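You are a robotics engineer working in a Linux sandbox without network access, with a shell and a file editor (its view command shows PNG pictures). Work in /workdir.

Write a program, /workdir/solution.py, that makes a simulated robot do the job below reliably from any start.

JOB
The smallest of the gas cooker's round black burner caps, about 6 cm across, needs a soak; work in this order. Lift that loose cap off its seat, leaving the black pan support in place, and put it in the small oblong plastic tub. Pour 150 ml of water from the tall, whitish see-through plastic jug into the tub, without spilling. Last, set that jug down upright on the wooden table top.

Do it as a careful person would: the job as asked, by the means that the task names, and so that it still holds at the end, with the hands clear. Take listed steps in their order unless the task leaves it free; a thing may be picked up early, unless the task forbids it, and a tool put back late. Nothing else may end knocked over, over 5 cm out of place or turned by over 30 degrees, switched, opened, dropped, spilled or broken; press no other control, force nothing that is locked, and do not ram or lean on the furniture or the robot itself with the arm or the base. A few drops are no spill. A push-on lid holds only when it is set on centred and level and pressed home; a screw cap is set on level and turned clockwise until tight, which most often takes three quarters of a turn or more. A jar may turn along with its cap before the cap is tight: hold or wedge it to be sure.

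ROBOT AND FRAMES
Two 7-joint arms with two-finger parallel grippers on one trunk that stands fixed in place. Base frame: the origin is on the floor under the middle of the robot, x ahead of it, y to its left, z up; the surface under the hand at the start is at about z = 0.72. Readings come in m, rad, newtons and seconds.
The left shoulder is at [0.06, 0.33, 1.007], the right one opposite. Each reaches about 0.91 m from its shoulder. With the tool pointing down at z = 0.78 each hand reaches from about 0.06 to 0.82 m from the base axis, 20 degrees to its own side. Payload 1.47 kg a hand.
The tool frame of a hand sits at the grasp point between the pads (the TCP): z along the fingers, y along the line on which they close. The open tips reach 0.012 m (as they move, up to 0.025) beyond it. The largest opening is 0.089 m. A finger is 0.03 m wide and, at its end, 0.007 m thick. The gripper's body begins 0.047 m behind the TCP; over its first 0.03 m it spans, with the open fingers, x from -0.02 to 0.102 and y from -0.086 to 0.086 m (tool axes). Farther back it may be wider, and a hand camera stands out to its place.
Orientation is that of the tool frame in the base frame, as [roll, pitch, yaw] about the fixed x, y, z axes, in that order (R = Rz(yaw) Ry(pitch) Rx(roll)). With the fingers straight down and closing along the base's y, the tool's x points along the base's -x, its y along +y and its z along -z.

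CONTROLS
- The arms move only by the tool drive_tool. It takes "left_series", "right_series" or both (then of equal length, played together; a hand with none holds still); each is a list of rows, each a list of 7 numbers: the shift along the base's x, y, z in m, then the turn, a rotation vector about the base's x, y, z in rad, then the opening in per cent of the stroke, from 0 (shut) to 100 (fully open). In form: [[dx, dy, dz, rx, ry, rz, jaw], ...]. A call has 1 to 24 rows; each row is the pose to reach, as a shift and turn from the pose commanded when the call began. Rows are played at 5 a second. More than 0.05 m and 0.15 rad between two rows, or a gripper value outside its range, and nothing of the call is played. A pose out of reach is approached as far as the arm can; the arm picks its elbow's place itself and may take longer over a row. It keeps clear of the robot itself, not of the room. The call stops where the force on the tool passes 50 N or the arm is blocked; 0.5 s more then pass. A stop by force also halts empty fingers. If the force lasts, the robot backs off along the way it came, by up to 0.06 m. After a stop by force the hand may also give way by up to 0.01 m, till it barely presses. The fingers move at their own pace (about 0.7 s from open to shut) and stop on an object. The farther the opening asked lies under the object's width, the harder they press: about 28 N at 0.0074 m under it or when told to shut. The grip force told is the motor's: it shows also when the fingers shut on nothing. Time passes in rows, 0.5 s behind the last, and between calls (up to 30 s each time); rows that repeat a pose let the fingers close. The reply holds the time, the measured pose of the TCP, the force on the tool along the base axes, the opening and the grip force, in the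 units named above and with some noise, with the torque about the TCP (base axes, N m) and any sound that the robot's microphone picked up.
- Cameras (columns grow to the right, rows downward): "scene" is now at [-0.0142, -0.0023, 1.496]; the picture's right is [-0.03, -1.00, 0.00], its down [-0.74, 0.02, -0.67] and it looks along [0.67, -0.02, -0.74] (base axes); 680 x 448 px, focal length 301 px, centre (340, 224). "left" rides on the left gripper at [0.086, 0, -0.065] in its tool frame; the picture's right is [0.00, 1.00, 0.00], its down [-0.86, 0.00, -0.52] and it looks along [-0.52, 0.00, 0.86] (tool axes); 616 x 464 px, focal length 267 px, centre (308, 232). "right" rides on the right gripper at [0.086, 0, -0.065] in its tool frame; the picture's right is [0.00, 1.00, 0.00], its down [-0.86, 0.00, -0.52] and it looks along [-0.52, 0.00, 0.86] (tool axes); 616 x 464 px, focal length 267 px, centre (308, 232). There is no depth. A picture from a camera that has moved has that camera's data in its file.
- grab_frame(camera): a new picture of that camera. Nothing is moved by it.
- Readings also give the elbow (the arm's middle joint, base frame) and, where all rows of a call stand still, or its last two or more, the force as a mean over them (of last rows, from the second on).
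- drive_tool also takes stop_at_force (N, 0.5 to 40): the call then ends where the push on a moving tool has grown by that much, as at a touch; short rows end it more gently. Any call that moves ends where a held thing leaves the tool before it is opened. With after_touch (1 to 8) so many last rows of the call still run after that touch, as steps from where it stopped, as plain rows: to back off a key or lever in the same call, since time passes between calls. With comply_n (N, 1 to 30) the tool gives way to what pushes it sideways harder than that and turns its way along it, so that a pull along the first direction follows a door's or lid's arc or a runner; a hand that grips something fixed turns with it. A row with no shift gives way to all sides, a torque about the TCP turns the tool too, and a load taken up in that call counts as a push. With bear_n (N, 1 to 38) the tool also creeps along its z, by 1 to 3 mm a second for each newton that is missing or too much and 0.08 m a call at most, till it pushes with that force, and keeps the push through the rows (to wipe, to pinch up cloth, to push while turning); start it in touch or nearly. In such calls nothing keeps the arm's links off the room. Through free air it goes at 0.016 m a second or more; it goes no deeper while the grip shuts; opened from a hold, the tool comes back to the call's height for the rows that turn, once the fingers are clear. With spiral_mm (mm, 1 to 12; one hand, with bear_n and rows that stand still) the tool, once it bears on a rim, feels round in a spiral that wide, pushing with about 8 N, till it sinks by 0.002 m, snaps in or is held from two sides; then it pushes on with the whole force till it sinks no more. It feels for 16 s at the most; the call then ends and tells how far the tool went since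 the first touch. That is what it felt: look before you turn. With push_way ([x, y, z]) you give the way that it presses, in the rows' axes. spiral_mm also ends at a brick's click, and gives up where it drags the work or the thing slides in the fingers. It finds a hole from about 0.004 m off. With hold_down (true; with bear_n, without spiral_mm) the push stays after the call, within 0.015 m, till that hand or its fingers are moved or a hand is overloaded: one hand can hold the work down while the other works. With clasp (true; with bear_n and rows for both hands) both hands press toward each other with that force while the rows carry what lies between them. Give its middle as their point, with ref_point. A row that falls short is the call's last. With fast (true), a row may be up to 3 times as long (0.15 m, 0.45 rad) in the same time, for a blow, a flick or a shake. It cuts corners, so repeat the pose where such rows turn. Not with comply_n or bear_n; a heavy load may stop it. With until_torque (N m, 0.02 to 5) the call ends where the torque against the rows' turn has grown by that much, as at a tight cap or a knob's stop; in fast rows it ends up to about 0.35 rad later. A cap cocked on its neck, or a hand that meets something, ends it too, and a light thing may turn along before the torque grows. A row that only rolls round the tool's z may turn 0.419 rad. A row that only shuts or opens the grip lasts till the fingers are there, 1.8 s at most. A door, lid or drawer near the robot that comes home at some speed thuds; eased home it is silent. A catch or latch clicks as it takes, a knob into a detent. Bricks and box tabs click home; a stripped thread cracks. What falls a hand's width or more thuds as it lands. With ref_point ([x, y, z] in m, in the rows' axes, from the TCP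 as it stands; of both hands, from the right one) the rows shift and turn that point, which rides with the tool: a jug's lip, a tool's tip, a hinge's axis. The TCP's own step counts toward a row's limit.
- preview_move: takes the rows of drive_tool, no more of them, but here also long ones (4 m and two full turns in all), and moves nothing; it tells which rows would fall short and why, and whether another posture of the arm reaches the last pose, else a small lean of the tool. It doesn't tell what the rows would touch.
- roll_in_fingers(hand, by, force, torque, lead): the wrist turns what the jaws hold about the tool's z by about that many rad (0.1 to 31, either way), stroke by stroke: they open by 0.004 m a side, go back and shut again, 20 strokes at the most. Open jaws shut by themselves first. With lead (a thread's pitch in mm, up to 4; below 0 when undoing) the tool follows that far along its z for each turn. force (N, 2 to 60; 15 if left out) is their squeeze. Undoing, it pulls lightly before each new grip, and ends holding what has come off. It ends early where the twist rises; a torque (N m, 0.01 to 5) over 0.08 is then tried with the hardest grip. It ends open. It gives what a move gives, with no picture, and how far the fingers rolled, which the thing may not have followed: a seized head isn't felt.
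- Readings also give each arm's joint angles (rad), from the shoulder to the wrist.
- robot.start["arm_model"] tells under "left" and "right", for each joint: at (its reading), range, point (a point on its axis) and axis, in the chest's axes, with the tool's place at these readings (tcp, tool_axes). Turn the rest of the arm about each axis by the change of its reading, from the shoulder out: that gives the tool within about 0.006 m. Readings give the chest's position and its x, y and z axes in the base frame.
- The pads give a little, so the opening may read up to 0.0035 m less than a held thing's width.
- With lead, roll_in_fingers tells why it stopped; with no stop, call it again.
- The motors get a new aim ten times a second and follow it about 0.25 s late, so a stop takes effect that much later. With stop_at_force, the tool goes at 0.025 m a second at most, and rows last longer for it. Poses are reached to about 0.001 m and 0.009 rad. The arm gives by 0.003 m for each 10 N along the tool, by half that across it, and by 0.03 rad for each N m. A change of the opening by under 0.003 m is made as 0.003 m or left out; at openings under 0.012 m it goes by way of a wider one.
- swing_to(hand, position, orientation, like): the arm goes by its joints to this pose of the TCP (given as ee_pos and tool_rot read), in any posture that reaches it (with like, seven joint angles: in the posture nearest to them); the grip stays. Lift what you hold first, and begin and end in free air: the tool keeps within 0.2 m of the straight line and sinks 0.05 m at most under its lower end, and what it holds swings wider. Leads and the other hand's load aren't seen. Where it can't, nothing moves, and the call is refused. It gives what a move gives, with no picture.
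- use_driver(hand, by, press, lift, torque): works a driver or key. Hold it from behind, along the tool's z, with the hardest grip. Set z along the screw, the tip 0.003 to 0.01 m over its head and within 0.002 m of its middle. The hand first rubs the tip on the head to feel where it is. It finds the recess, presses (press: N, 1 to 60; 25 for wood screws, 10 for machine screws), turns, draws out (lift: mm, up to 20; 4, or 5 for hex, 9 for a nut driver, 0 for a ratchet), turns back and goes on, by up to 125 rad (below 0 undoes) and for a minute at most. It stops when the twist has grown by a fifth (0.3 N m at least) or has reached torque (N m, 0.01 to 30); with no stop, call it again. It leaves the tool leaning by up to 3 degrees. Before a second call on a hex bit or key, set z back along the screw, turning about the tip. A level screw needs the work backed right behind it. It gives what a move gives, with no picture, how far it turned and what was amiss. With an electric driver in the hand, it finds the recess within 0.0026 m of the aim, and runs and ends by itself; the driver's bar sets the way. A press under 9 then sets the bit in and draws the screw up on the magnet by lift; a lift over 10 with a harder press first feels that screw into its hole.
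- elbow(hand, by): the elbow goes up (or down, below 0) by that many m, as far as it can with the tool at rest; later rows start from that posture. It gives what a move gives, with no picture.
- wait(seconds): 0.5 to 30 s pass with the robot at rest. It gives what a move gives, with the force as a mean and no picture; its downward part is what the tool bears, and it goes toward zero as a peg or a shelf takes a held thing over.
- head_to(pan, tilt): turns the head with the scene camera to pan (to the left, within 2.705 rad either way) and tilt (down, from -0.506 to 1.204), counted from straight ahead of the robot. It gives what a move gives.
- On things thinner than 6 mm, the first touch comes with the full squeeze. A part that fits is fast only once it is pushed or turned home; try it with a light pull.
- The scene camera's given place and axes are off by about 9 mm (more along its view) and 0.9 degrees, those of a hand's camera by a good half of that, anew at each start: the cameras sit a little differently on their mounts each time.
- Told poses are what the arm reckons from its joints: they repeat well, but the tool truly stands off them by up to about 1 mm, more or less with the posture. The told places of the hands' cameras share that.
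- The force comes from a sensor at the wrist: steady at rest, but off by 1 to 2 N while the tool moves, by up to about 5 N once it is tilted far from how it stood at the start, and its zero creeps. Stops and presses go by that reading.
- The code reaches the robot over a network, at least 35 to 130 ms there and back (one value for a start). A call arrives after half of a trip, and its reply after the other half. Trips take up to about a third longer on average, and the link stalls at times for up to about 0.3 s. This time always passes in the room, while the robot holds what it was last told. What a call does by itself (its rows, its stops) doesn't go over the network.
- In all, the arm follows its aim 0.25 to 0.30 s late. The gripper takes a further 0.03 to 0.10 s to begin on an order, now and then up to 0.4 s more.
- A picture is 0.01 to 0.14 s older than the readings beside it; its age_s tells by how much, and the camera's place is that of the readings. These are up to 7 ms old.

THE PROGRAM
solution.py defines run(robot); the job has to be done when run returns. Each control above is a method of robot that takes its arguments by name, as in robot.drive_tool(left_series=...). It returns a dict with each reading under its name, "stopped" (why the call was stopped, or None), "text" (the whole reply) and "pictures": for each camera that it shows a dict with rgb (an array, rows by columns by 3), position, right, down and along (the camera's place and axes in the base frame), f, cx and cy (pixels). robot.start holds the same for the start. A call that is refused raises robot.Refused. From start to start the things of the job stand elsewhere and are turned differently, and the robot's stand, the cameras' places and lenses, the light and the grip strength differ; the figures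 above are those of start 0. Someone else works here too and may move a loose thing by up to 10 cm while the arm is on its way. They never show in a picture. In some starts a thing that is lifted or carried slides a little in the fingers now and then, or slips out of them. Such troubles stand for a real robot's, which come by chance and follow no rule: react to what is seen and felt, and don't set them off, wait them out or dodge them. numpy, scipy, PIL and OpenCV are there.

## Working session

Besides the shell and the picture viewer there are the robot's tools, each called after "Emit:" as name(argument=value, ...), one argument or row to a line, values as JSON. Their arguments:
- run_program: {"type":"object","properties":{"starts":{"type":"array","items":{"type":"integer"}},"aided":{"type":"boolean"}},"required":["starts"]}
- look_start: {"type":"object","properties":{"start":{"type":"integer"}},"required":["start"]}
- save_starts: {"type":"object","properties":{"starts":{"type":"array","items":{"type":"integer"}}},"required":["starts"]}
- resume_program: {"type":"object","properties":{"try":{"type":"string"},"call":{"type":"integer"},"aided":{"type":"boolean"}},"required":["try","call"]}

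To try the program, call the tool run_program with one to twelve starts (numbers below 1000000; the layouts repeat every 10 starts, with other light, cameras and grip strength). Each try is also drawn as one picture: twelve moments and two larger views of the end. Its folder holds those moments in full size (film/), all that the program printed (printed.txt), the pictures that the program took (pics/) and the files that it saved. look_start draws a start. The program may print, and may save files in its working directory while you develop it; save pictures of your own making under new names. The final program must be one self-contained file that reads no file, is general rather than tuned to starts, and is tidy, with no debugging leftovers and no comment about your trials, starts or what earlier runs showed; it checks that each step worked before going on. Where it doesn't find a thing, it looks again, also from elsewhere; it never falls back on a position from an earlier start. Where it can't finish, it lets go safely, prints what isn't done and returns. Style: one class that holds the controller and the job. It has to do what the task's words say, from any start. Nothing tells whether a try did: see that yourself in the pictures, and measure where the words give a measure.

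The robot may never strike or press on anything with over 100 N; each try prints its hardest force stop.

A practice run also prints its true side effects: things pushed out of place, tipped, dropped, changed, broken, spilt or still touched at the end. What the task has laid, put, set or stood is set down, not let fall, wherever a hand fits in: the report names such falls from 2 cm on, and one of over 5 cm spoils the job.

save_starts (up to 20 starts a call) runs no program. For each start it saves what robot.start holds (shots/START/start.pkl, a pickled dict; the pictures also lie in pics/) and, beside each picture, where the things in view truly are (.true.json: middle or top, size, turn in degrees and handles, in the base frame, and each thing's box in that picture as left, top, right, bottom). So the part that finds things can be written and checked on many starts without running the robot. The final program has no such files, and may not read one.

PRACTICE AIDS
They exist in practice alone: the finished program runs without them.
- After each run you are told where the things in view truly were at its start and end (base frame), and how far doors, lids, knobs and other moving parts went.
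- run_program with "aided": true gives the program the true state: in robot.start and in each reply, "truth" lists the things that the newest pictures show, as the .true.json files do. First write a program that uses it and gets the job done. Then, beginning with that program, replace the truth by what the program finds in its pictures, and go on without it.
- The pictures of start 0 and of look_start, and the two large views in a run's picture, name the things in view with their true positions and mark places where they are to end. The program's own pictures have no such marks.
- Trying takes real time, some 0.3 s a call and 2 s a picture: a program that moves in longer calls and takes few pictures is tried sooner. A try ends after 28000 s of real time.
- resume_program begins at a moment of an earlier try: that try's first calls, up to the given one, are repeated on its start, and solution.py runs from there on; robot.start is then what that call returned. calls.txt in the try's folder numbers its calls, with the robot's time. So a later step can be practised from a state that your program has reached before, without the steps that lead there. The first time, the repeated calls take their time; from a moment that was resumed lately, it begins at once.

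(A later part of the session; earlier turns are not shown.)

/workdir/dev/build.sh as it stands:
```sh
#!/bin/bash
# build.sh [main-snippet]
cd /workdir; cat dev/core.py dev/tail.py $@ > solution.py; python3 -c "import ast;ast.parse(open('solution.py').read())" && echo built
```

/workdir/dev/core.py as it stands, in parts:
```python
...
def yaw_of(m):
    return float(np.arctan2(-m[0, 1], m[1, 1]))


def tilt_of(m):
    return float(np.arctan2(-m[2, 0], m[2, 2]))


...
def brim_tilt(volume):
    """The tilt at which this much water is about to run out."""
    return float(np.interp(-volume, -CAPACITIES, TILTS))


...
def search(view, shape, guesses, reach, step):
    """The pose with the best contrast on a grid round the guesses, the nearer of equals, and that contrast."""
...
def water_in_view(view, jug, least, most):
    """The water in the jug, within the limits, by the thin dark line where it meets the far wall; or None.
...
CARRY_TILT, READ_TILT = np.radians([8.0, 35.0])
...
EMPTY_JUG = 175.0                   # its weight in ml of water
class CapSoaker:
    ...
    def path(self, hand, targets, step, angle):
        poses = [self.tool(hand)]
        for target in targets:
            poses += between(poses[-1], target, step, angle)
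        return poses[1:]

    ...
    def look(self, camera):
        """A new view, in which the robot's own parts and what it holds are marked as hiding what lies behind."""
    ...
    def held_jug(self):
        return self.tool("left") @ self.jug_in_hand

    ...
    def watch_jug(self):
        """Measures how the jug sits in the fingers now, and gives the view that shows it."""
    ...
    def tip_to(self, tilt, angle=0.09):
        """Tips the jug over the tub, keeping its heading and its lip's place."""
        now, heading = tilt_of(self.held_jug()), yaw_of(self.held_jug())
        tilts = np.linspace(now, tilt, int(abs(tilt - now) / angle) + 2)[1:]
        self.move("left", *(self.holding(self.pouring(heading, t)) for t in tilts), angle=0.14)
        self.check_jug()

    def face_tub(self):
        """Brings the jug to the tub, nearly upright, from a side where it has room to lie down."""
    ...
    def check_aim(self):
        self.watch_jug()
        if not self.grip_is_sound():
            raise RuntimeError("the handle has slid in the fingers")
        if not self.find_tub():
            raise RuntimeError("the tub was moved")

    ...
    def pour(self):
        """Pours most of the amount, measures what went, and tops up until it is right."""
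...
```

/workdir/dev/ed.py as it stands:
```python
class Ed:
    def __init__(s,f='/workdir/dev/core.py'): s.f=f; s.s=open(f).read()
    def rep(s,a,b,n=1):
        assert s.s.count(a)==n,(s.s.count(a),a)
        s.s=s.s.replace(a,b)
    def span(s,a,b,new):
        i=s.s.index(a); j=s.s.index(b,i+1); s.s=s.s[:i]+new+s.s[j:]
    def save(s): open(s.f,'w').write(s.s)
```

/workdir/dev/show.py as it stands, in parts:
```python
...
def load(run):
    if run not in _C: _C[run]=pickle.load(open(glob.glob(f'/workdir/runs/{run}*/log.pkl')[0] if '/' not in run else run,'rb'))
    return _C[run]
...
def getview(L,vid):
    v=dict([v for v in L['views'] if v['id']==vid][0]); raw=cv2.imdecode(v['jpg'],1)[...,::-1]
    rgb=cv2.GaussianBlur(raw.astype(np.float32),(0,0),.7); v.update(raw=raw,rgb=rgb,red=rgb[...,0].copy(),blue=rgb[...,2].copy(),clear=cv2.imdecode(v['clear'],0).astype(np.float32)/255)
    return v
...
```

View /workdir/dev/m.png

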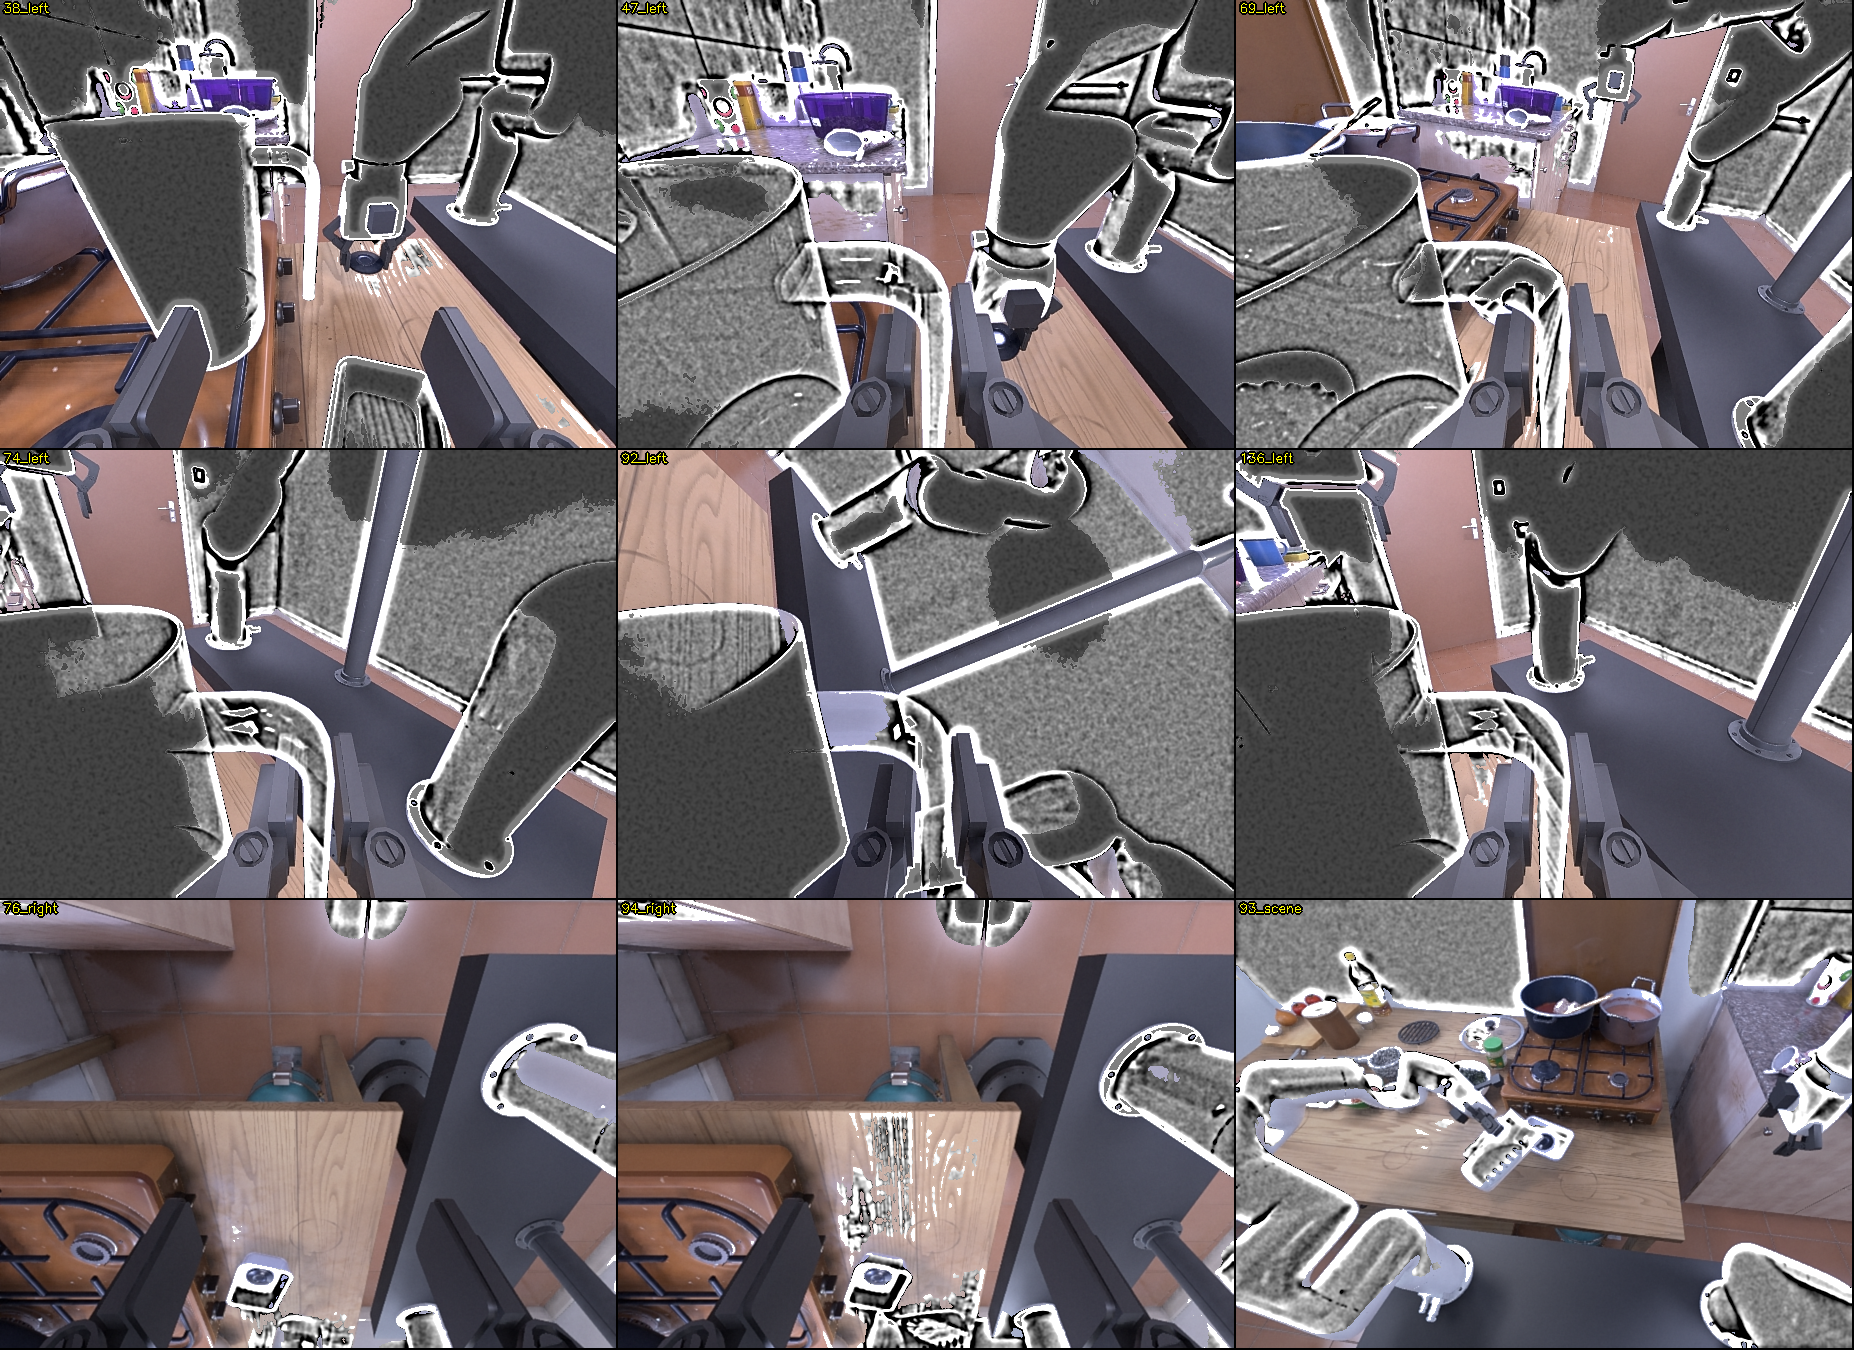

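```bash
cd /workdir; cat > dev/t_upright.py <<'E'
import sys,re; sys.path.insert(0,'/workdir/dev')
from show import *
import glob
D=[]
for f in sorted(sum([glob.glob(f'/workdir/runs/{r}_*/log.pkl') for r in ('013','016','019','022')],[])):
    L=pickle.load(open(f,'rb')); txt=open(f[:-7]+'dev.txt').read()
    W=[e for e in L['events'] if e[0]=='water']
    if not W: continue
    first=[e for e in W if e[1]==W[0][1]][-1][3]; n0=int(W[0][1].split('_')[0])
    w=float(re.search(r'END volume (\S+)',txt).group(1))
    last={}
    for e in L['events']:
        if e[0]=='fit' and e[1]=='jug' and len(e[2])==1 and e[2][0].endswith('left') and int(e[2][0].split('_')[0])<n0:
            if e[2][0] not in last or e[3][1]>last[e[2][0]][1]: last[e[2][0]]=e[3]
    out=[]
    for i,(jug,share) in last.items():
        v=getview(L,i)
        if v['state']['left_opening']>.02: continue
        r=water_in_view(v,jug,w-90,w+90)
        out.append('%s y%.0f t%.0f: %s'%(i[:-5],np.degrees(yaw_of(jug)),np.degrees(tilt_of(jug)),None if r is None else '%.0f'%(r-(first or 0))))
        if first and len(out)==1: D.append(np.nan if r is None else r-first)
    print(f[14:-8],'w%.0f'%w,'first',first and round(first),' | '.join(out))
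D=np.array(D); print(len(D),np.isnan(D).sum(),np.nanpercentile(D,[0,5,25,50,75,95,100]).round(1))
E
python3 dev/t_upright.py
```

```text
013_start30 w334 first 344 64 y-5 t2: -5 | 70 y-61 t8: -3
013_start31 w406 first 407 63 y-5 t2: -5 | 69 y-71 t8: -3
013_start33 w406 first 405 64 y-5 t2: -3 | 70 y-51 t8: 4
013_start34 w396 first 417 46 y-5 t2: -1 | 72 y-40 t8: -5
013_start35 w398 first 396 63 y-5 t2: -8 | 69 y-62 t8: -10
013_start36 w309 first 330 64 y-4 t1: -12 | 69 y-41 t8: -1
013_start37 w410 first 421 46 y-5 t2: -5 | 71 y-43 t8: -13
013_start38 w371 first 354 64 y-4 t2: -6 | 70 y-64 t8: -5
013_start39 w329 first 330 79 y-1 t2: -7 | 105 y-35 t8: -18
016_start32 w385 first 377 95 y-4 t2: -1 | 101 y10 t8: 9
016_start38 w342 first 354 64 y-5 t2: -7 | 70 y-63 t8: -8
016_start39 w316 first None 63 y-4 t2: 324 | 84 y10 t9: 320 | 90 y-30 t8: 326
016_start40 w442 first 423 64 y-4 t2: -5 | 70 y-60 t8: -24
016_start42 w447 first 422 111 y-5 t2: -5 | 117 y19 t8: 4
016_start44 w392 first 403 46 y-5 t2: -7 | 68 y11 t9: -10 | 73 y-42 t8: -22
016_start45 w387 first 393 63 y-4 t2: -5 | 69 y-60 t8: -6
016_start46 w364 first 347 46 y-5 t1: -6 | 66 y11 t9: -8 | 71 y-40 t8: -18
016_start47 w340 first 354 63 y-5 t2: -8 | 83 y9 t8: -6 | 89 y-43 t8: -22
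016_start49 w373 first 363 46 y-4 t2: -8 | 67 y9 t8: -6 | 73 y-30 t8: -18
019_start106 w306 first 315 57 y-4 t2: -8 | 170 y10 t9: -11 | 176 y-40 t8: -18
019_start107 w367 first 361 63 y-4 t1: -12 | 83 y11 t9: -15 | 89 y-40 t8: -20
022_start106 w314 first 313 152 y-5 t2: -7 | 158 y-40 t8: -5
022_start107 w357 first 358 47 y-4 t1: -8 | 67 y9 t9: -11 | 73 y-40 t8: -18
022_start72 w331 first 330 97 y-5 t2: -3 | 103 y10 t8: 1
022_start73 w353 first 334 109 y-5 t2: -5 | 115 y-62 t8: -24
022_start74 w381 first None 47 y-4 t2: 379 | 69 y11 t8: 374 | 74 y-40 t8: None
022_start78 w392 first 394 65 y-5 t2: -3 | 71 y-61 t8: 2
022_start80 w373 first 394 65 y-4 t2: -6 | 71 y-63 t8: -20
022_start81 w366 first 386 64 y-5 t2: -1 | 70 y-80 t8: -6
022_start85 w339 first 361 64 y-4 t2: -8 | 72 y-93 t8: -17
28 0 [-11.7 -10.5  -8.1  -6.4  -4.8  -1.4  -1.3]
```

```bash
cd /workdir; cat > /tmp/e.py <<'E'
import sys,re; sys.path.insert(0,'/workdir/dev')
from ed import Ed
e=Ed()
e.rep('''        self.line_seen = False      # whether the volume rests on the water's line, not on weight alone
''','')
e.rep('''        if self.volume is None:
            self.volume = self.expected = self.load() - self.unladen - EMPTY_JUG
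        self.watch_jug()
''','''        if self.volume is None:
            self.volume = self.expected = self.see_water(self.load() - self.unladen - EMPTY_JUG)
        else:
            self.watch_jug()
''')
e.span('''    def read_water(''','''    def pour(''','''    def see_water(self, guess):
        """The water in the held jug by its line, sought near a guess. If the line does not show, the guess."""
        view = self.watch_jug()
        for count in range(2, 13):
            view["rgb"] += (self.look("left")["rgb"] - view["rgb"]) / count
            seen = water_in_view(view, self.held_jug(), guess - 90, guess + 90)
            if seen is not None:
                return seen
        return guess

    def read_water(self):
        """Measures what is left in the jug, setting out from what the flow law and the weight tell."""
        self.tip_to(READ_TILT)
        load = self.load()
        weighed = self.expected if self.tare is None else load - self.tare
        now = self.see_water(0.9 * self.expected + 0.1 * weighed)
        if self.expected < self.volume:
            self.poured += self.volume - now
            self.crest_error += brim_tilt(self.expected) - brim_tilt(now)
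        self.volume, self.expected, self.tare = now, now, load - now

''')
e.rep('''        self.face_tub()
        self.check_aim()
''','''        self.face_tub()
        self.check_aim()
        self.tare = None
''')
e.save()
E
python3 /tmp/e.py; dev/build.sh; sed -n '/def pour(self)/,/def finish/p' dev/core.py
```

```text
built
    def pour(self):
        """Pours most of the amount, measures what went, and tops up until it is right."""
        self.take_jug()
        self.right_jug()
        self.find_tub()
        self.face_tub()
        self.check_aim()
        self.tare = None
        for _ in range(6):
            self.read_water()
            missing = WANTED - self.poured
            if missing < 4:
                return
            self.dispense(missing - 20 if missing > 50 else missing)
        raise RuntimeError("the water does not run as it should")

    def dispense(self, amount):
        """Tips the jug until, by the flow law, the amount has run out."""
        goal = self.volume - amount
        self.tip_to(brim_tilt(self.volume) + self.crest_error - np.radians(5))
        self.check_aim()
        aim = brim_tilt(goal - 10) + self.crest_error
        while self.expected > goal + 1 and aim < np.pi / 2:
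            clock, tilt = self.state["clock"], tilt_of(self.held_jug())
            excess, missing = self.expected - capacity(tilt - self.crest_error), self.expected - goal
            if excess < missing + 4:
                self.tip_to(aim, angle=0.012)
                aim += 0.003
            else:
                seconds = FLOW_TIME * np.log(excess / (excess - missing)) - 1.0
                if seconds < 0.5:
                    break
                self.call("wait", seconds=float(seconds))
            times = np.arange(clock, self.state["clock"], 0.05)
            for t in np.interp(times, [clock, self.state["clock"] - 0.5], [tilt, tilt_of(self.held_jug())]):
                self.expected -= max(self.expected - capacity(t - self.crest_error), 0) * 0.05 / FLOW_TIME

    # ----------------------------------------------------------------------------------- the end

    def finish(self):
```

```bash
cd /workdir; cat > /tmp/e.py <<'E'
import sys,re; sys.path.insert(0,'/workdir/dev')
from ed import Ed
e=Ed()
e.rep('''        if self.expected < self.volume:
''','''        if self.tipped:
''')
e.rep('''        aim = brim_tilt(goal - 10) + self.crest_error
''','''        aim, self.tipped = brim_tilt(goal - 10) + self.crest_error, True
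''')
e.rep('''        self.poured = 0.0
''','''        self.tipped = False         # whether the jug has yet been tipped far enough to pour
        self.poured = 0.0
''')
e.save()
E
python3 /tmp/e.py; dev/build.sh
```

```text
built
```

Emit:
run_program(
  starts=[74,79,82,83,84,86,87,88,90,91],
  aided=true,
)

```text
start 74: the program ran to its end; ended at 228 s after 201 calls; force stops 0; side effects: none; picture: runs/023_start74/film.png
truly, at the start (base frame, m): small burner cap middle [0.701, -0.062, 0.83], turned 180.0 degrees; clear plastic tub middle [0.468, 0.169, 0.741], turned 161.0 degrees; plastic jug middle [0.62, 0.077, 0.937], turned -4.0 degrees; oven mitt middle [0.656, -0.627, 0.954]; front left ring knob middle [0.567, 0.245, 0.767], turned to 0.0 degrees (shut 0.0, open 160.0); large burner cap middle [0.708, 0.201, 0.83], turned -180.0 degrees; back left ring knob middle [0.567, 0.135, 0.767], turned to 0.0 degrees (shut 0.0, open 160.0); purple basin middle [0.724, -0.803, 0.993], turned -180.0 degrees; bowl of boiled managu middle [0.655, 0.5, 0.76], turned 180.0 degrees
truly, at the end (base frame, m): clear plastic tub middle [0.468, 0.169, 0.741], turned 161.0 degrees; plastic jug middle [0.356, 0.012, 0.826], turned -39.0 degrees; milk jug middle [0.565, 0.685, 0.77], turned -80.0 degrees; bowl of boiled managu middle [0.655, 0.5, 0.76], turned 180.0 degrees; oven mitt middle [0.656, -0.627, 0.954]; front left ring knob middle [0.567, 0.245, 0.767], turned to 0.0 degrees (shut 0.0, open 160.0); front right ring knob middle [0.567, -0.11, 0.767], turned to 0.0 degrees (shut 0.0, open 160.0); right table drawer middle [0.434, 0.53, 0.616], slid to -0.0 (shut 0.0, open 0.32)
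truly, parts that move: front left ring knob turns from 0 (shut) to 160 (open) degrees: 0 at the start, 0 to 0 on the way, 0 at the end; back left ring knob turns from 0 (shut) to 160 (open) degrees: 0 at the start, 0 to 0 on the way, 0 at the end; front right ring knob turns from 0 (shut) to 160 (open) degrees: 0 at the start, 0 to 0 on the way, 0 at the end; right table drawer slides from 0 (shut) to 320 (open) mm: -0 at the start, -0 to -0 on the way, -0 at the end; back right ring knob turns from 0 (shut) to 160 (open) degrees: 0 at the start, 0 to 0 on the way, 0 at the end
[  57.9] < take_jug  END volume 375.62488600546476 opening 0.0156
[  93.4] < take_jug  END volume 375.62488600546476 opening 0.0156
Trouble in pouring 150 ml into the tub: the handle has slid in the fingers
[ 130.2] END set-down weight 551.5 volume 375.6
[ 155.1] < take_jug  END volume 375.62488600546476 opening 0.0156
[ 219.8] END set-down weight 387.4 volume 227.6
Done: the cap soaks in 148 ml and the jug stands on the table.
[ 227.8] END real 705 s cpu 12 mem 167

start 79: the program ran to its end; ended at 163 s after 119 calls; force stops 0; side effects: none; picture: runs/023_start79/film.png
truly, at the start (base frame, m): small burner cap middle [0.701, -0.112, 0.83], turned 180.0 degrees; clear plastic tub middle [0.493, 0.039, 0.741], turned 177.0 degrees; plastic jug middle [0.62, 0.027, 0.937], turned -4.0 degrees; oven mitt middle [0.655, -0.677, 0.954]; front left ring knob middle [0.567, 0.195, 0.767], turned to 0.0 degrees (shut 0.0, open 160.0); back left ring knob middle [0.567, 0.085, 0.767], turned to 0.0 degrees (shut 0.0, open 160.0); large burner cap middle [0.708, 0.151, 0.83], turned 180.0 degrees; back right ring knob middle [0.567, -0.05, 0.767], turned to 0.0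 degrees (shut 0.0, open 160.0)
truly, at the end (base frame, m): clear plastic tub middle [0.493, 0.039, 0.741], turned 177.0 degrees; plastic jug middle [0.384, 0.218, 0.826], turned -19.0 degrees; milk jug middle [0.565, 0.635, 0.77], turned -80.0 degrees; front right ring knob middle [0.567, -0.16, 0.767], turned to 0.0 degrees (shut 0.0, open 160.0); bowl of boiled managu middle [0.655, 0.45, 0.76], turned 180.0 degrees; right table drawer middle [0.434, 0.48, 0.616], slid to -0.0 (shut 0.0, open 0.32); oven mitt middle [0.655, -0.677, 0.954]; front left ring knob middle [0.567, 0.195, 0.767], turned to 0.0 degrees (shut 0.0, open 160.0); salt dish middle [0.685, 0.63, 0.743], turned 180.0 degrees
truly, parts that move: front left ring knob turns from 0 (shut) to 160 (open) degrees: 0 at the start, 0 to 0 on the way, 0 at the end; back left ring knob turns from 0 (shut) to 160 (open) degrees: 0 at the start, 0 to 0 on the way, 0 at the end; back right ring knob turns from 0 (shut) to 160 (open) degrees: 0 at the start, 0 to 0 on the way, 0 at the end; right table drawer slides from 0 (shut) to 320 (open) mm: -0 at the start, -0 to -0 on the way, -0 at the end; front right ring knob turns from 0 (shut) to 160 (open) degrees: 0 at the start, 0 to 0 on the way, 0 at the end
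[  58.3] < take_jug  END volume 400.05431953079085 opening 0.0156
[  94.1] < take_jug  END volume 400.05431953079085 opening 0.0161
[ 156.0] END set-down weight 403.7 volume 258.8
Done: the cap soaks in 148 ml and the jug stands on the table.
[ 162.8] END real 678 s cpu 6 mem 167

start 82: the program ran to its end; ended at 237 s after 176 calls; force stops 0; side effects: none; picture: runs/023_start82/film.png
truly, at the start (base frame, m): small burner cap middle [0.701, -0.012, 0.83], turned 180.0 degrees; clear plastic tub middle [0.447, 0.44, 0.741], turned -34.0 degrees; plastic jug middle [0.62, 0.127, 0.937], turned -4.0 degrees; work table top [0.711, 0.69, 0.72], turned -180.0 degrees; oven mitt middle [0.656, -0.577, 0.954]; milk jug middle [0.565, 0.735, 0.77], turned -80.0 degrees
truly, at the end (base frame, m): clear plastic tub middle [0.447, 0.44, 0.741], turned -34.0 degrees; plastic jug middle [0.424, 0.127, 0.826], turned -20.0 degrees; oven mitt middle [0.656, -0.577, 0.954]; front left ring knob middle [0.567, 0.295, 0.767], turned to 0.0 degrees (shut 0.0, open 160.0); bowl of boiled managu middle [0.655, 0.55, 0.76], turned 180.0 degrees; milk jug middle [0.565, 0.735, 0.77], turned -80.0 degrees; right table drawer middle [0.434, 0.58, 0.616], slid to -0.0 (shut 0.0, open 0.32); back left ring knob middle [0.567, 0.185, 0.767], turned to 0.0 degrees (shut 0.0, open 160.0); front right ring knob middle [0.567, -0.06, 0.767], turned to 0.0 degrees (shut 0.0, open 160.0)
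truly, parts that move: front left ring knob turns from 0 (shut) to 160 (open) degrees: 0 at the start, 0 to 0 on the way, 0 at the end; back left ring knob turns from 0 (shut) to 160 (open) degrees: 0 at the start, 0 to 0 on the way, 0 at the end; front right ring knob turns from 0 (shut) to 160 (open) degrees: 0 at the start, 0 to 0 on the way, 0 at the end; right table drawer slides from 0 (shut) to 320 (open) mm: -0 at the start, -0 to -0 on the way, -0 at the end; back right ring knob turns from 0 (shut) to 160 (open) degrees: 0 at the start, 0 to 0 on the way, 0 at the end
[  40.9] STOPPED 32 drive_tool stopped in row 10 (right hand): the held thing left the tool; the commanded pose is now the measured one [0.1, 0.7, -0.
Trouble in putting the cap in the tub: the right arm was stopped: stopped in row 10 (right hand): the held thing left the tool; the commanded pose is now the measured one
[  82.5] STOPPED 62 drive_tool stopped in row 1 (left hand): the held thing left the tool; the commanded pose is now the measured one [-0.2, 0.0, 0.1]
Trouble in putting the cap in the tub: the left arm was stopped: stopped in row 1 (left hand): the held thing left the tool; the commanded pose is now the measured one
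[  89.7] REFUSED 66 swing_to it found no way there; nothing moved
Trouble in putting the cap in the tub: it found no way there; nothing moved
[ 168.4] < take_jug  END volume 415.8140853490613 opening 0.0156
[ 229.2] END set-down weight 421.5 volume 272.2
Done: the cap soaks in 147 ml and the jug stands on the table.
[ 237.0] END real 600 s cpu 9 mem 168

start 83: the program ran to its end; ended at 163 s after 128 calls; force stops 0; side effects: none; picture: runs/023_start83/film.png
truly, at the start (base frame, m): small burner cap middle [0.701, -0.062, 0.83], turned 180.0 degrees; clear plastic tub middle [0.366, 0.089, 0.741], turned -56.0 degrees; plastic jug middle [0.62, 0.077, 0.937], turned -4.0 degrees; front right ring knob middle [0.567, -0.11, 0.767], turned to 0.0 degrees (shut 0.0, open 160.0); back right ring knob middle [0.567, 0.0, 0.767], turned to 0.0 degrees (shut 0.0, open 160.0)
truly, at the end (base frame, m): clear plastic tub middle [0.366, 0.089, 0.741], turned -56.0 degrees; plastic jug middle [0.442, 0.264, 0.826], turned -10.0 degrees; milk jug middle [0.565, 0.685, 0.77], turned -80.0 degrees; bowl of boiled managu middle [0.655, 0.5, 0.76], turned 180.0 degrees; oven mitt middle [0.655, -0.627, 0.954]; front left ring knob middle [0.567, 0.245, 0.767], turned to 0.0 degrees (shut 0.0, open 160.0); front right ring knob middle [0.567, -0.11, 0.767], turned to 0.0 degrees (shut 0.0, open 160.0); right table drawer middle [0.434, 0.53, 0.616], slid to -0.0 (shut 0.0, open 0.32)
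truly, parts that move: front right ring knob turns from 0 (shut) to 160 (open) degrees: 0 at the start, 0 to 0 on the way, 0 at the end; back right ring knob turns from 0 (shut) to 160 (open) degrees: 0 at the start, 0 to 0 on the way, 0 at the end; front left ring knob turns from 0 (shut) to 160 (open) degrees: 0 at the start, 0 to 0 on the way, 0 at the end; right table drawer slides from 0 (shut) to 320 (open) mm: -0 at the start, -0 to -0 on the way, -0 at the end; back left ring knob turns from 0 (shut) to 160 (open) degrees: 0 at the start, 0 to 0 on the way, 0 at the end
[  85.3] < take_jug  END volume 339.20020564406724 opening 0.0156
[ 155.7] END set-down weight 360.3 volume 194.6
Done: the cap soaks in 149 ml and the jug stands on the table.
[ 162.6] END real 584 s cpu 7 mem 167

start 84: the program ran to its end; ended at 206 s after 157 calls; force stops 0; side effects: none; picture: runs/023_start84/film.png
truly, at the start (base frame, m): small burner cap middle [0.701, -0.062, 0.83], turned 180.0 degrees; clear plastic tub middle [0.468, 0.169, 0.741], turned 161.0 degrees; plastic jug middle [0.62, 0.077, 0.937], turned -4.0 degrees; oven mitt middle [0.656, -0.627, 0.954]; purple basin middle [0.724, -0.803, 0.993], turned -180.0 degrees
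truly, at the end (base frame, m): clear plastic tub middle [0.469, 0.169, 0.741], turned 161.0 degrees; plastic jug middle [0.368, 0.003, 0.826], turned -33.0 degrees; milk jug middle [0.565, 0.685, 0.77], turned -80.0 degrees; bowl of boiled managu middle [0.655, 0.5, 0.76], turned 180.0 degrees; oven mitt middle [0.656, -0.627, 0.954]; front left ring knob middle [0.567, 0.245, 0.767], turned to 0.0 degrees (shut 0.0, open 160.0); front right ring knob middle [0.567, -0.11, 0.767], turned to 0.0 degrees (shut 0.0, open 160.0); right table drawer middle [0.434, 0.53, 0.616], slid to -0.0 (shut 0.0, open 0.32)
truly, parts that move: front left ring knob turns from 0 (shut) to 160 (open) degrees: 0 at the start, 0 to 0 on the way, 0 at the end; right table drawer slides from 0 (shut) to 320 (open) mm: -0 at the start, -0 to -0 on the way, -0 at the end; front right ring knob turns from 0 (shut) to 160 (open) degrees: 0 at the start, 0 to 0 on the way, 0 at the end; back right ring knob turns from 0 (shut) to 160 (open) degrees: 0 at the start, 0 to 0 on the way, 0 at the end; back left ring knob turns from 0 (shut) to 160 (open) degrees: 0 at the start, 0 to 0 on the way, 0 at the end
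[  54.1] < take_jug  END volume 387.8276796092163 opening 0.0156
[  63.0] STOPPED 53 drive_tool stopped in row 5 (right hand): the held thing left the tool; the commanded pose is now the measured one [0.3, -0.6, -5.
Trouble in putting the cap in the tub: the right wrist was stopped: stopped in row 5 (right hand): the held thing left the tool; the commanded pose is now the measured one
[ 120.7] < take_jug  END volume 387.8276796092163 opening 0.0156
[ 198.2] END set-down weight 387.4 volume 237.6
Done: the cap soaks in 155 ml and the jug stands on the table.
[ 206.2] END real 735 s cpu 8 mem 168

start 86: the program ran to its end; ended at 153 s after 115 calls; force stops 0; side effects: none; picture: runs/023_start86/film.png
truly, at the start (base frame, m): small burner cap middle [0.751, -0.062, 0.83], turned 180.0 degrees; clear plastic tub middle [0.494, 0.083, 0.741], turned 45.0 degrees; plastic jug middle [0.67, 0.077, 0.937], turned -4.0 degrees; front right ring knob middle [0.617, -0.11, 0.767], turned to 0.0 degrees (shut 0.0, open 160.0); back right ring knob middle [0.617, 0.0, 0.767], turned to 0.0 degrees (shut 0.0, open 160.0)
truly, at the end (base frame, m): clear plastic tub middle [0.494, 0.082, 0.741], turned 45.0 degrees; plastic jug middle [0.332, 0.222, 0.826], turned -39.0 degrees; milk jug middle [0.615, 0.685, 0.77], turned -80.0 degrees; bowl of boiled managu middle [0.705, 0.5, 0.76], turned 180.0 degrees; front left ring knob middle [0.617, 0.245, 0.767], turned to 0.0 degrees (shut 0.0, open 160.0); right table drawer middle [0.484, 0.53, 0.616], slid to -0.0 (shut 0.0, open 0.32); oven mitt middle [0.706, -0.627, 0.954]; front right ring knob middle [0.617, -0.11, 0.767], turned to 0.0 degrees (shut 0.0, open 160.0)
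truly, parts that move: front right ring knob turns from 0 (shut) to 160 (open) degrees: 0 at the start, 0 to 0 on the way, 0 at the end; back right ring knob turns from 0 (shut) to 160 (open) degrees: 0 at the start, 0 to 0 on the way, 0 at the end; front left ring knob turns from 0 (shut) to 160 (open) degrees: 0 at the start, 0 to 0 on the way, 0 at the end; right table drawer slides from 0 (shut) to 320 (open) mm: -0 at the start, -0 to -0 on the way, -0 at the end; back left ring knob turns from 0 (shut) to 160 (open) degrees: 0 at the start, 0 to 0 on the way, 0 at the end
[  89.5] < take_jug  END volume 414.0636009050713 opening 0.0156
[ 145.5] END set-down weight 435.8 volume 268.8
Done: the cap soaks in 150 ml and the jug stands on the table.
[ 152.8] END real 572 s cpu 6 mem 167

start 87: the program ran to its end; ended at 154 s after 118 calls; force stops 0; side effects: none; picture: runs/023_start87/film.png
truly, at the start (base frame, m): small burner cap middle [0.701, -0.112, 0.83], turned 180.0 degrees; clear plastic tub middle [0.477, 0.024, 0.741], turned -122.0 degrees; plastic jug middle [0.62, 0.027, 0.937], turned -4.0 degrees; back left ring knob middle [0.567, 0.085, 0.767], turned to 0.0 degrees (shut 0.0, open 160.0); front left ring knob middle [0.567, 0.195, 0.767], turned to 0.0 degrees (shut 0.0, open 160.0); back right ring knob middle [0.567, -0.05, 0.767], turned to 0.0 degrees (shut 0.0, open 160.0); large burner cap middle [0.708, 0.151, 0.83], turned 180.0 degrees
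truly, at the end (base frame, m): clear plastic tub middle [0.477, 0.024, 0.741], turned -122.0 degrees; plastic jug middle [0.389, 0.212, 0.826], turned -19.0 degrees; milk jug middle [0.565, 0.635, 0.77], turned -80.0 degrees; front right ring knob middle [0.567, -0.16, 0.767], turned to 0.0 degrees (shut 0.0, open 160.0); bowl of boiled managu middle [0.655, 0.45, 0.76], turned 180.0 degrees; right table drawer middle [0.434, 0.48, 0.616], slid to -0.0 (shut 0.0, open 0.32); oven mitt middle [0.655, -0.677, 0.954]; front left ring knob middle [0.567, 0.195, 0.767], turned to 0.0 degrees (shut 0.0, open 160.0); salt dish middle [0.685, 0.63, 0.743], turned 180.0 degrees
truly, parts that move: back left ring knob turns from 0 (shut) to 160 (open) degrees: 0 at the start, 0 to 0 on the way, 0 at the end; front left ring knob turns from 0 (shut) to 160 (open) degrees: 0 at the start, 0 to 0 on the way, 0 at the end; back right ring knob turns from 0 (shut) to 160 (open) degrees: 0 at the start, 0 to 0 on the way, 0 at the end; right table drawer slides from 0 (shut) to 320 (open) mm: -0 at the start, -0 to -0 on the way, -0 at the end; front right ring knob turns from 0 (shut) to 160 (open) degrees: 0 at the start, 0 to 0 on the way, 0 at the end
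[  57.7] < take_jug  END volume 334.0231548733593 opening 0.0156
[  87.7] < take_jug  END volume 334.0231548733593 opening 0.0160
[ 146.7] END set-down weight 360.3 volume 197.7
Done: the cap soaks in 146 ml and the jug stands on the table.
[ 153.9] END real 555 s cpu 6 mem 168

start 88: the program ran to its end; ended at 155 s after 115 calls; force stops 0; side effects: none; picture: runs/023_start88/film.png
truly, at the start (base frame, m): small burner cap middle [0.701, -0.062, 0.83], turned 180.0 degrees; clear plastic tub middle [0.378, -0.048, 0.741], turned 116.0 degrees; plastic jug middle [0.62, 0.077, 0.937], turned -4.0 degrees; back left ring knob middle [0.567, 0.135, 0.767], turned to 0.0 degrees (shut 0.0, open 160.0)
truly, at the end (base frame, m): clear plastic tub middle [0.378, -0.048, 0.741], turned 116.0 degrees; plastic jug middle [0.431, 0.142, 0.826], turned -21.0 degrees; milk jug middle [0.565, 0.685, 0.77], turned -80.0 degrees; bowl of boiled managu middle [0.655, 0.5, 0.76], turned 180.0 degrees; oven mitt middle [0.656, -0.627, 0.954]; front left ring knob middle [0.567, 0.245, 0.767], turned to 0.0 degrees (shut 0.0, open 160.0); front right ring knob middle [0.567, -0.11, 0.767], turned to 0.0 degrees (shut 0.0, open 160.0); right table drawer middle [0.434, 0.53, 0.616], slid to -0.0 (shut 0.0, open 0.32)
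truly, parts that move: back left ring knob turns from 0 (shut) to 160 (open) degrees: 0 at the start, 0 to 0 on the way, 0 at the end; front left ring knob turns from 0 (shut) to 160 (open) degrees: 0 at the start, 0 to 0 on the way, 0 at the end; right table drawer slides from 0 (shut) to 320 (open) mm: -0 at the start, -0 to -0 on the way, -0 at the end; front right ring knob turns from 0 (shut) to 160 (open) degrees: 0 at the start, 0 to 0 on the way, 0 at the end; back right ring knob turns from 0 (shut) to 160 (open) degrees: 0 at the start, 0 to 0 on the way, 0 at the end
[  88.1] < take_jug  END volume 304.7421236830137 opening 0.0156
[ 146.8] END set-down weight 332.8 volume 162.9
Done: the cap soaks in 148 ml and the jug stands on the table.
[ 154.7] END real 486 s cpu 6 mem 168

start 90: the program ran to its end; ended at 153 s after 117 calls; force stops 0; side effects: none; picture: runs/023_start90/film.png
truly, at the start (base frame, m): small burner cap middle [0.701, -0.112, 0.83], turned 180.0 degrees; clear plastic tub middle [0.382, 0.004, 0.741], turned 163.0 degrees; plastic jug middle [0.62, 0.027, 0.937], turned -4.0 degrees; back left ring knob middle [0.567, 0.085, 0.767], turned to 0.0 degrees (shut 0.0, open 160.0); front left ring knob middle [0.567, 0.195, 0.767], turned to 0.0 degrees (shut 0.0, open 160.0); front right ring knob middle [0.567, -0.16, 0.767], turned to 0.0 degrees (shut 0.0, open 160.0); back right ring knob middle [0.567, -0.05, 0.767], turned to 0.0 degrees (shut 0.0, open 160.0)
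truly, at the end (base frame, m): clear plastic tub middle [0.382, 0.004, 0.741], turned 163.0 degrees; plastic jug middle [0.448, 0.183, 0.826], turned -10.0 degrees; milk jug middle [0.565, 0.635, 0.77], turned -80.0 degrees; front right ring knob middle [0.567, -0.16, 0.767], turned to 0.0 degrees (shut 0.0, open 160.0); bowl of boiled managu middle [0.655, 0.45, 0.76], turned 180.0 degrees; right table drawer middle [0.434, 0.48, 0.616], slid to -0.0 (shut 0.0, open 0.32); oven mitt middle [0.655, -0.677, 0.954]; front left ring knob middle [0.567, 0.195, 0.767], turned to 0.0 degrees (shut 0.0, open 160.0); salt dish middle [0.685, 0.63, 0.743], turned 180.0 degrees
truly, parts that move: back left ring knob turns from 0 (shut) to 160 (open) degrees: 0 at the start, 0 to 0 on the way, 0 at the end; front left ring knob turns from 0 (shut) to 160 (open) degrees: 0 at the start, 0 to 0 on the way, 0 at the end; front right ring knob turns from 0 (shut) to 160 (open) degrees: 0 at the start, 0 to 0 on the way, 0 at the end; back right ring knob turns from 0 (shut) to 160 (open) degrees: 0 at the start, 0 to 0 on the way, 0 at the end; right table drawer slides from 0 (shut) to 320 (open) mm: -0 at the start, -0 to -0 on the way, -0 at the end
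[  86.1] < take_jug  END volume 321.9444108309044 opening 0.0157
[ 145.8] END set-down weight 360.9 volume 180.2
Done: the cap soaks in 148 ml and the jug stands on the table.
[ 152.8] END real 553 s cpu 6 mem 168

start 91: the program ran to its end; ended at 160 s after 116 calls; force stops 0; side effects: none; picture: runs/023_start91/film.png
truly, at the start (base frame, m): small burner cap middle [0.701, -0.062, 0.83], turned 180.0 degrees; clear plastic tub middle [0.285, 0.04, 0.741], turned -142.0 degrees; plastic jug middle [0.62, 0.077, 0.937], turned -4.0 degrees; back left ring knob middle [0.567, 0.135, 0.767], turned to 0.0 degrees (shut 0.0, open 160.0); front right ring knob middle [0.567, -0.11, 0.767], turned to 0.0 degrees (shut 0.0, open 160.0); front left ring knob middle [0.567, 0.245, 0.767], turned to 0.0 degrees (shut 0.0, open 160.0); back right ring knob middle [0.567, 0.0, 0.767], turned to 0.0 degrees (shut 0.0, open 160.0)
truly, at the end (base frame, m): clear plastic tub middle [0.285, 0.04, 0.741], turned -142.0 degrees; plastic jug middle [0.438, 0.139, 0.826], turned -21.0 degrees; milk jug middle [0.565, 0.685, 0.77], turned -80.0 degrees; bowl of boiled managu middle [0.655, 0.5, 0.76], turned 180.0 degrees; oven mitt middle [0.655, -0.627, 0.954]; front left ring knob middle [0.567, 0.245, 0.767], turned to 0.0 degrees (shut 0.0, open 160.0); front right ring knob middle [0.567, -0.11, 0.767], turned to 0.0 degrees (shut 0.0, open 160.0); right table drawer middle [0.434, 0.53, 0.616], slid to -0.0 (shut 0.0, open 0.32)
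truly, parts that move: back left ring knob turns from 0 (shut) to 160 (open) degrees: 0 at the start, 0 to 0 on the way, 0 at the end; front right ring knob turns from 0 (shut) to 160 (open) degrees: 0 at the start, 0 to 0 on the way, 0 at the end; front left ring knob turns from 0 (shut) to 160 (open) degrees: 0 at the start, 0 to 0 on the way, 0 at the end; back right ring knob turns from 0 (shut) to 160 (open) degrees: 0 at the start, 0 to 0 on the way, 0 at the end; right table drawer slides from 0 (shut) to 320 (open) mm: -0 at the start, -0 to -0 on the way, -0 at the end
[  88.7] < take_jug  END volume 417.5760987676296 opening 0.0161
[ 152.2] END set-down weight 434.8 volume 272.1
Done: the cap soaks in 147 ml and the jug stands on the table.
[ 160.2] END real 556 s cpu 6 mem 167
```

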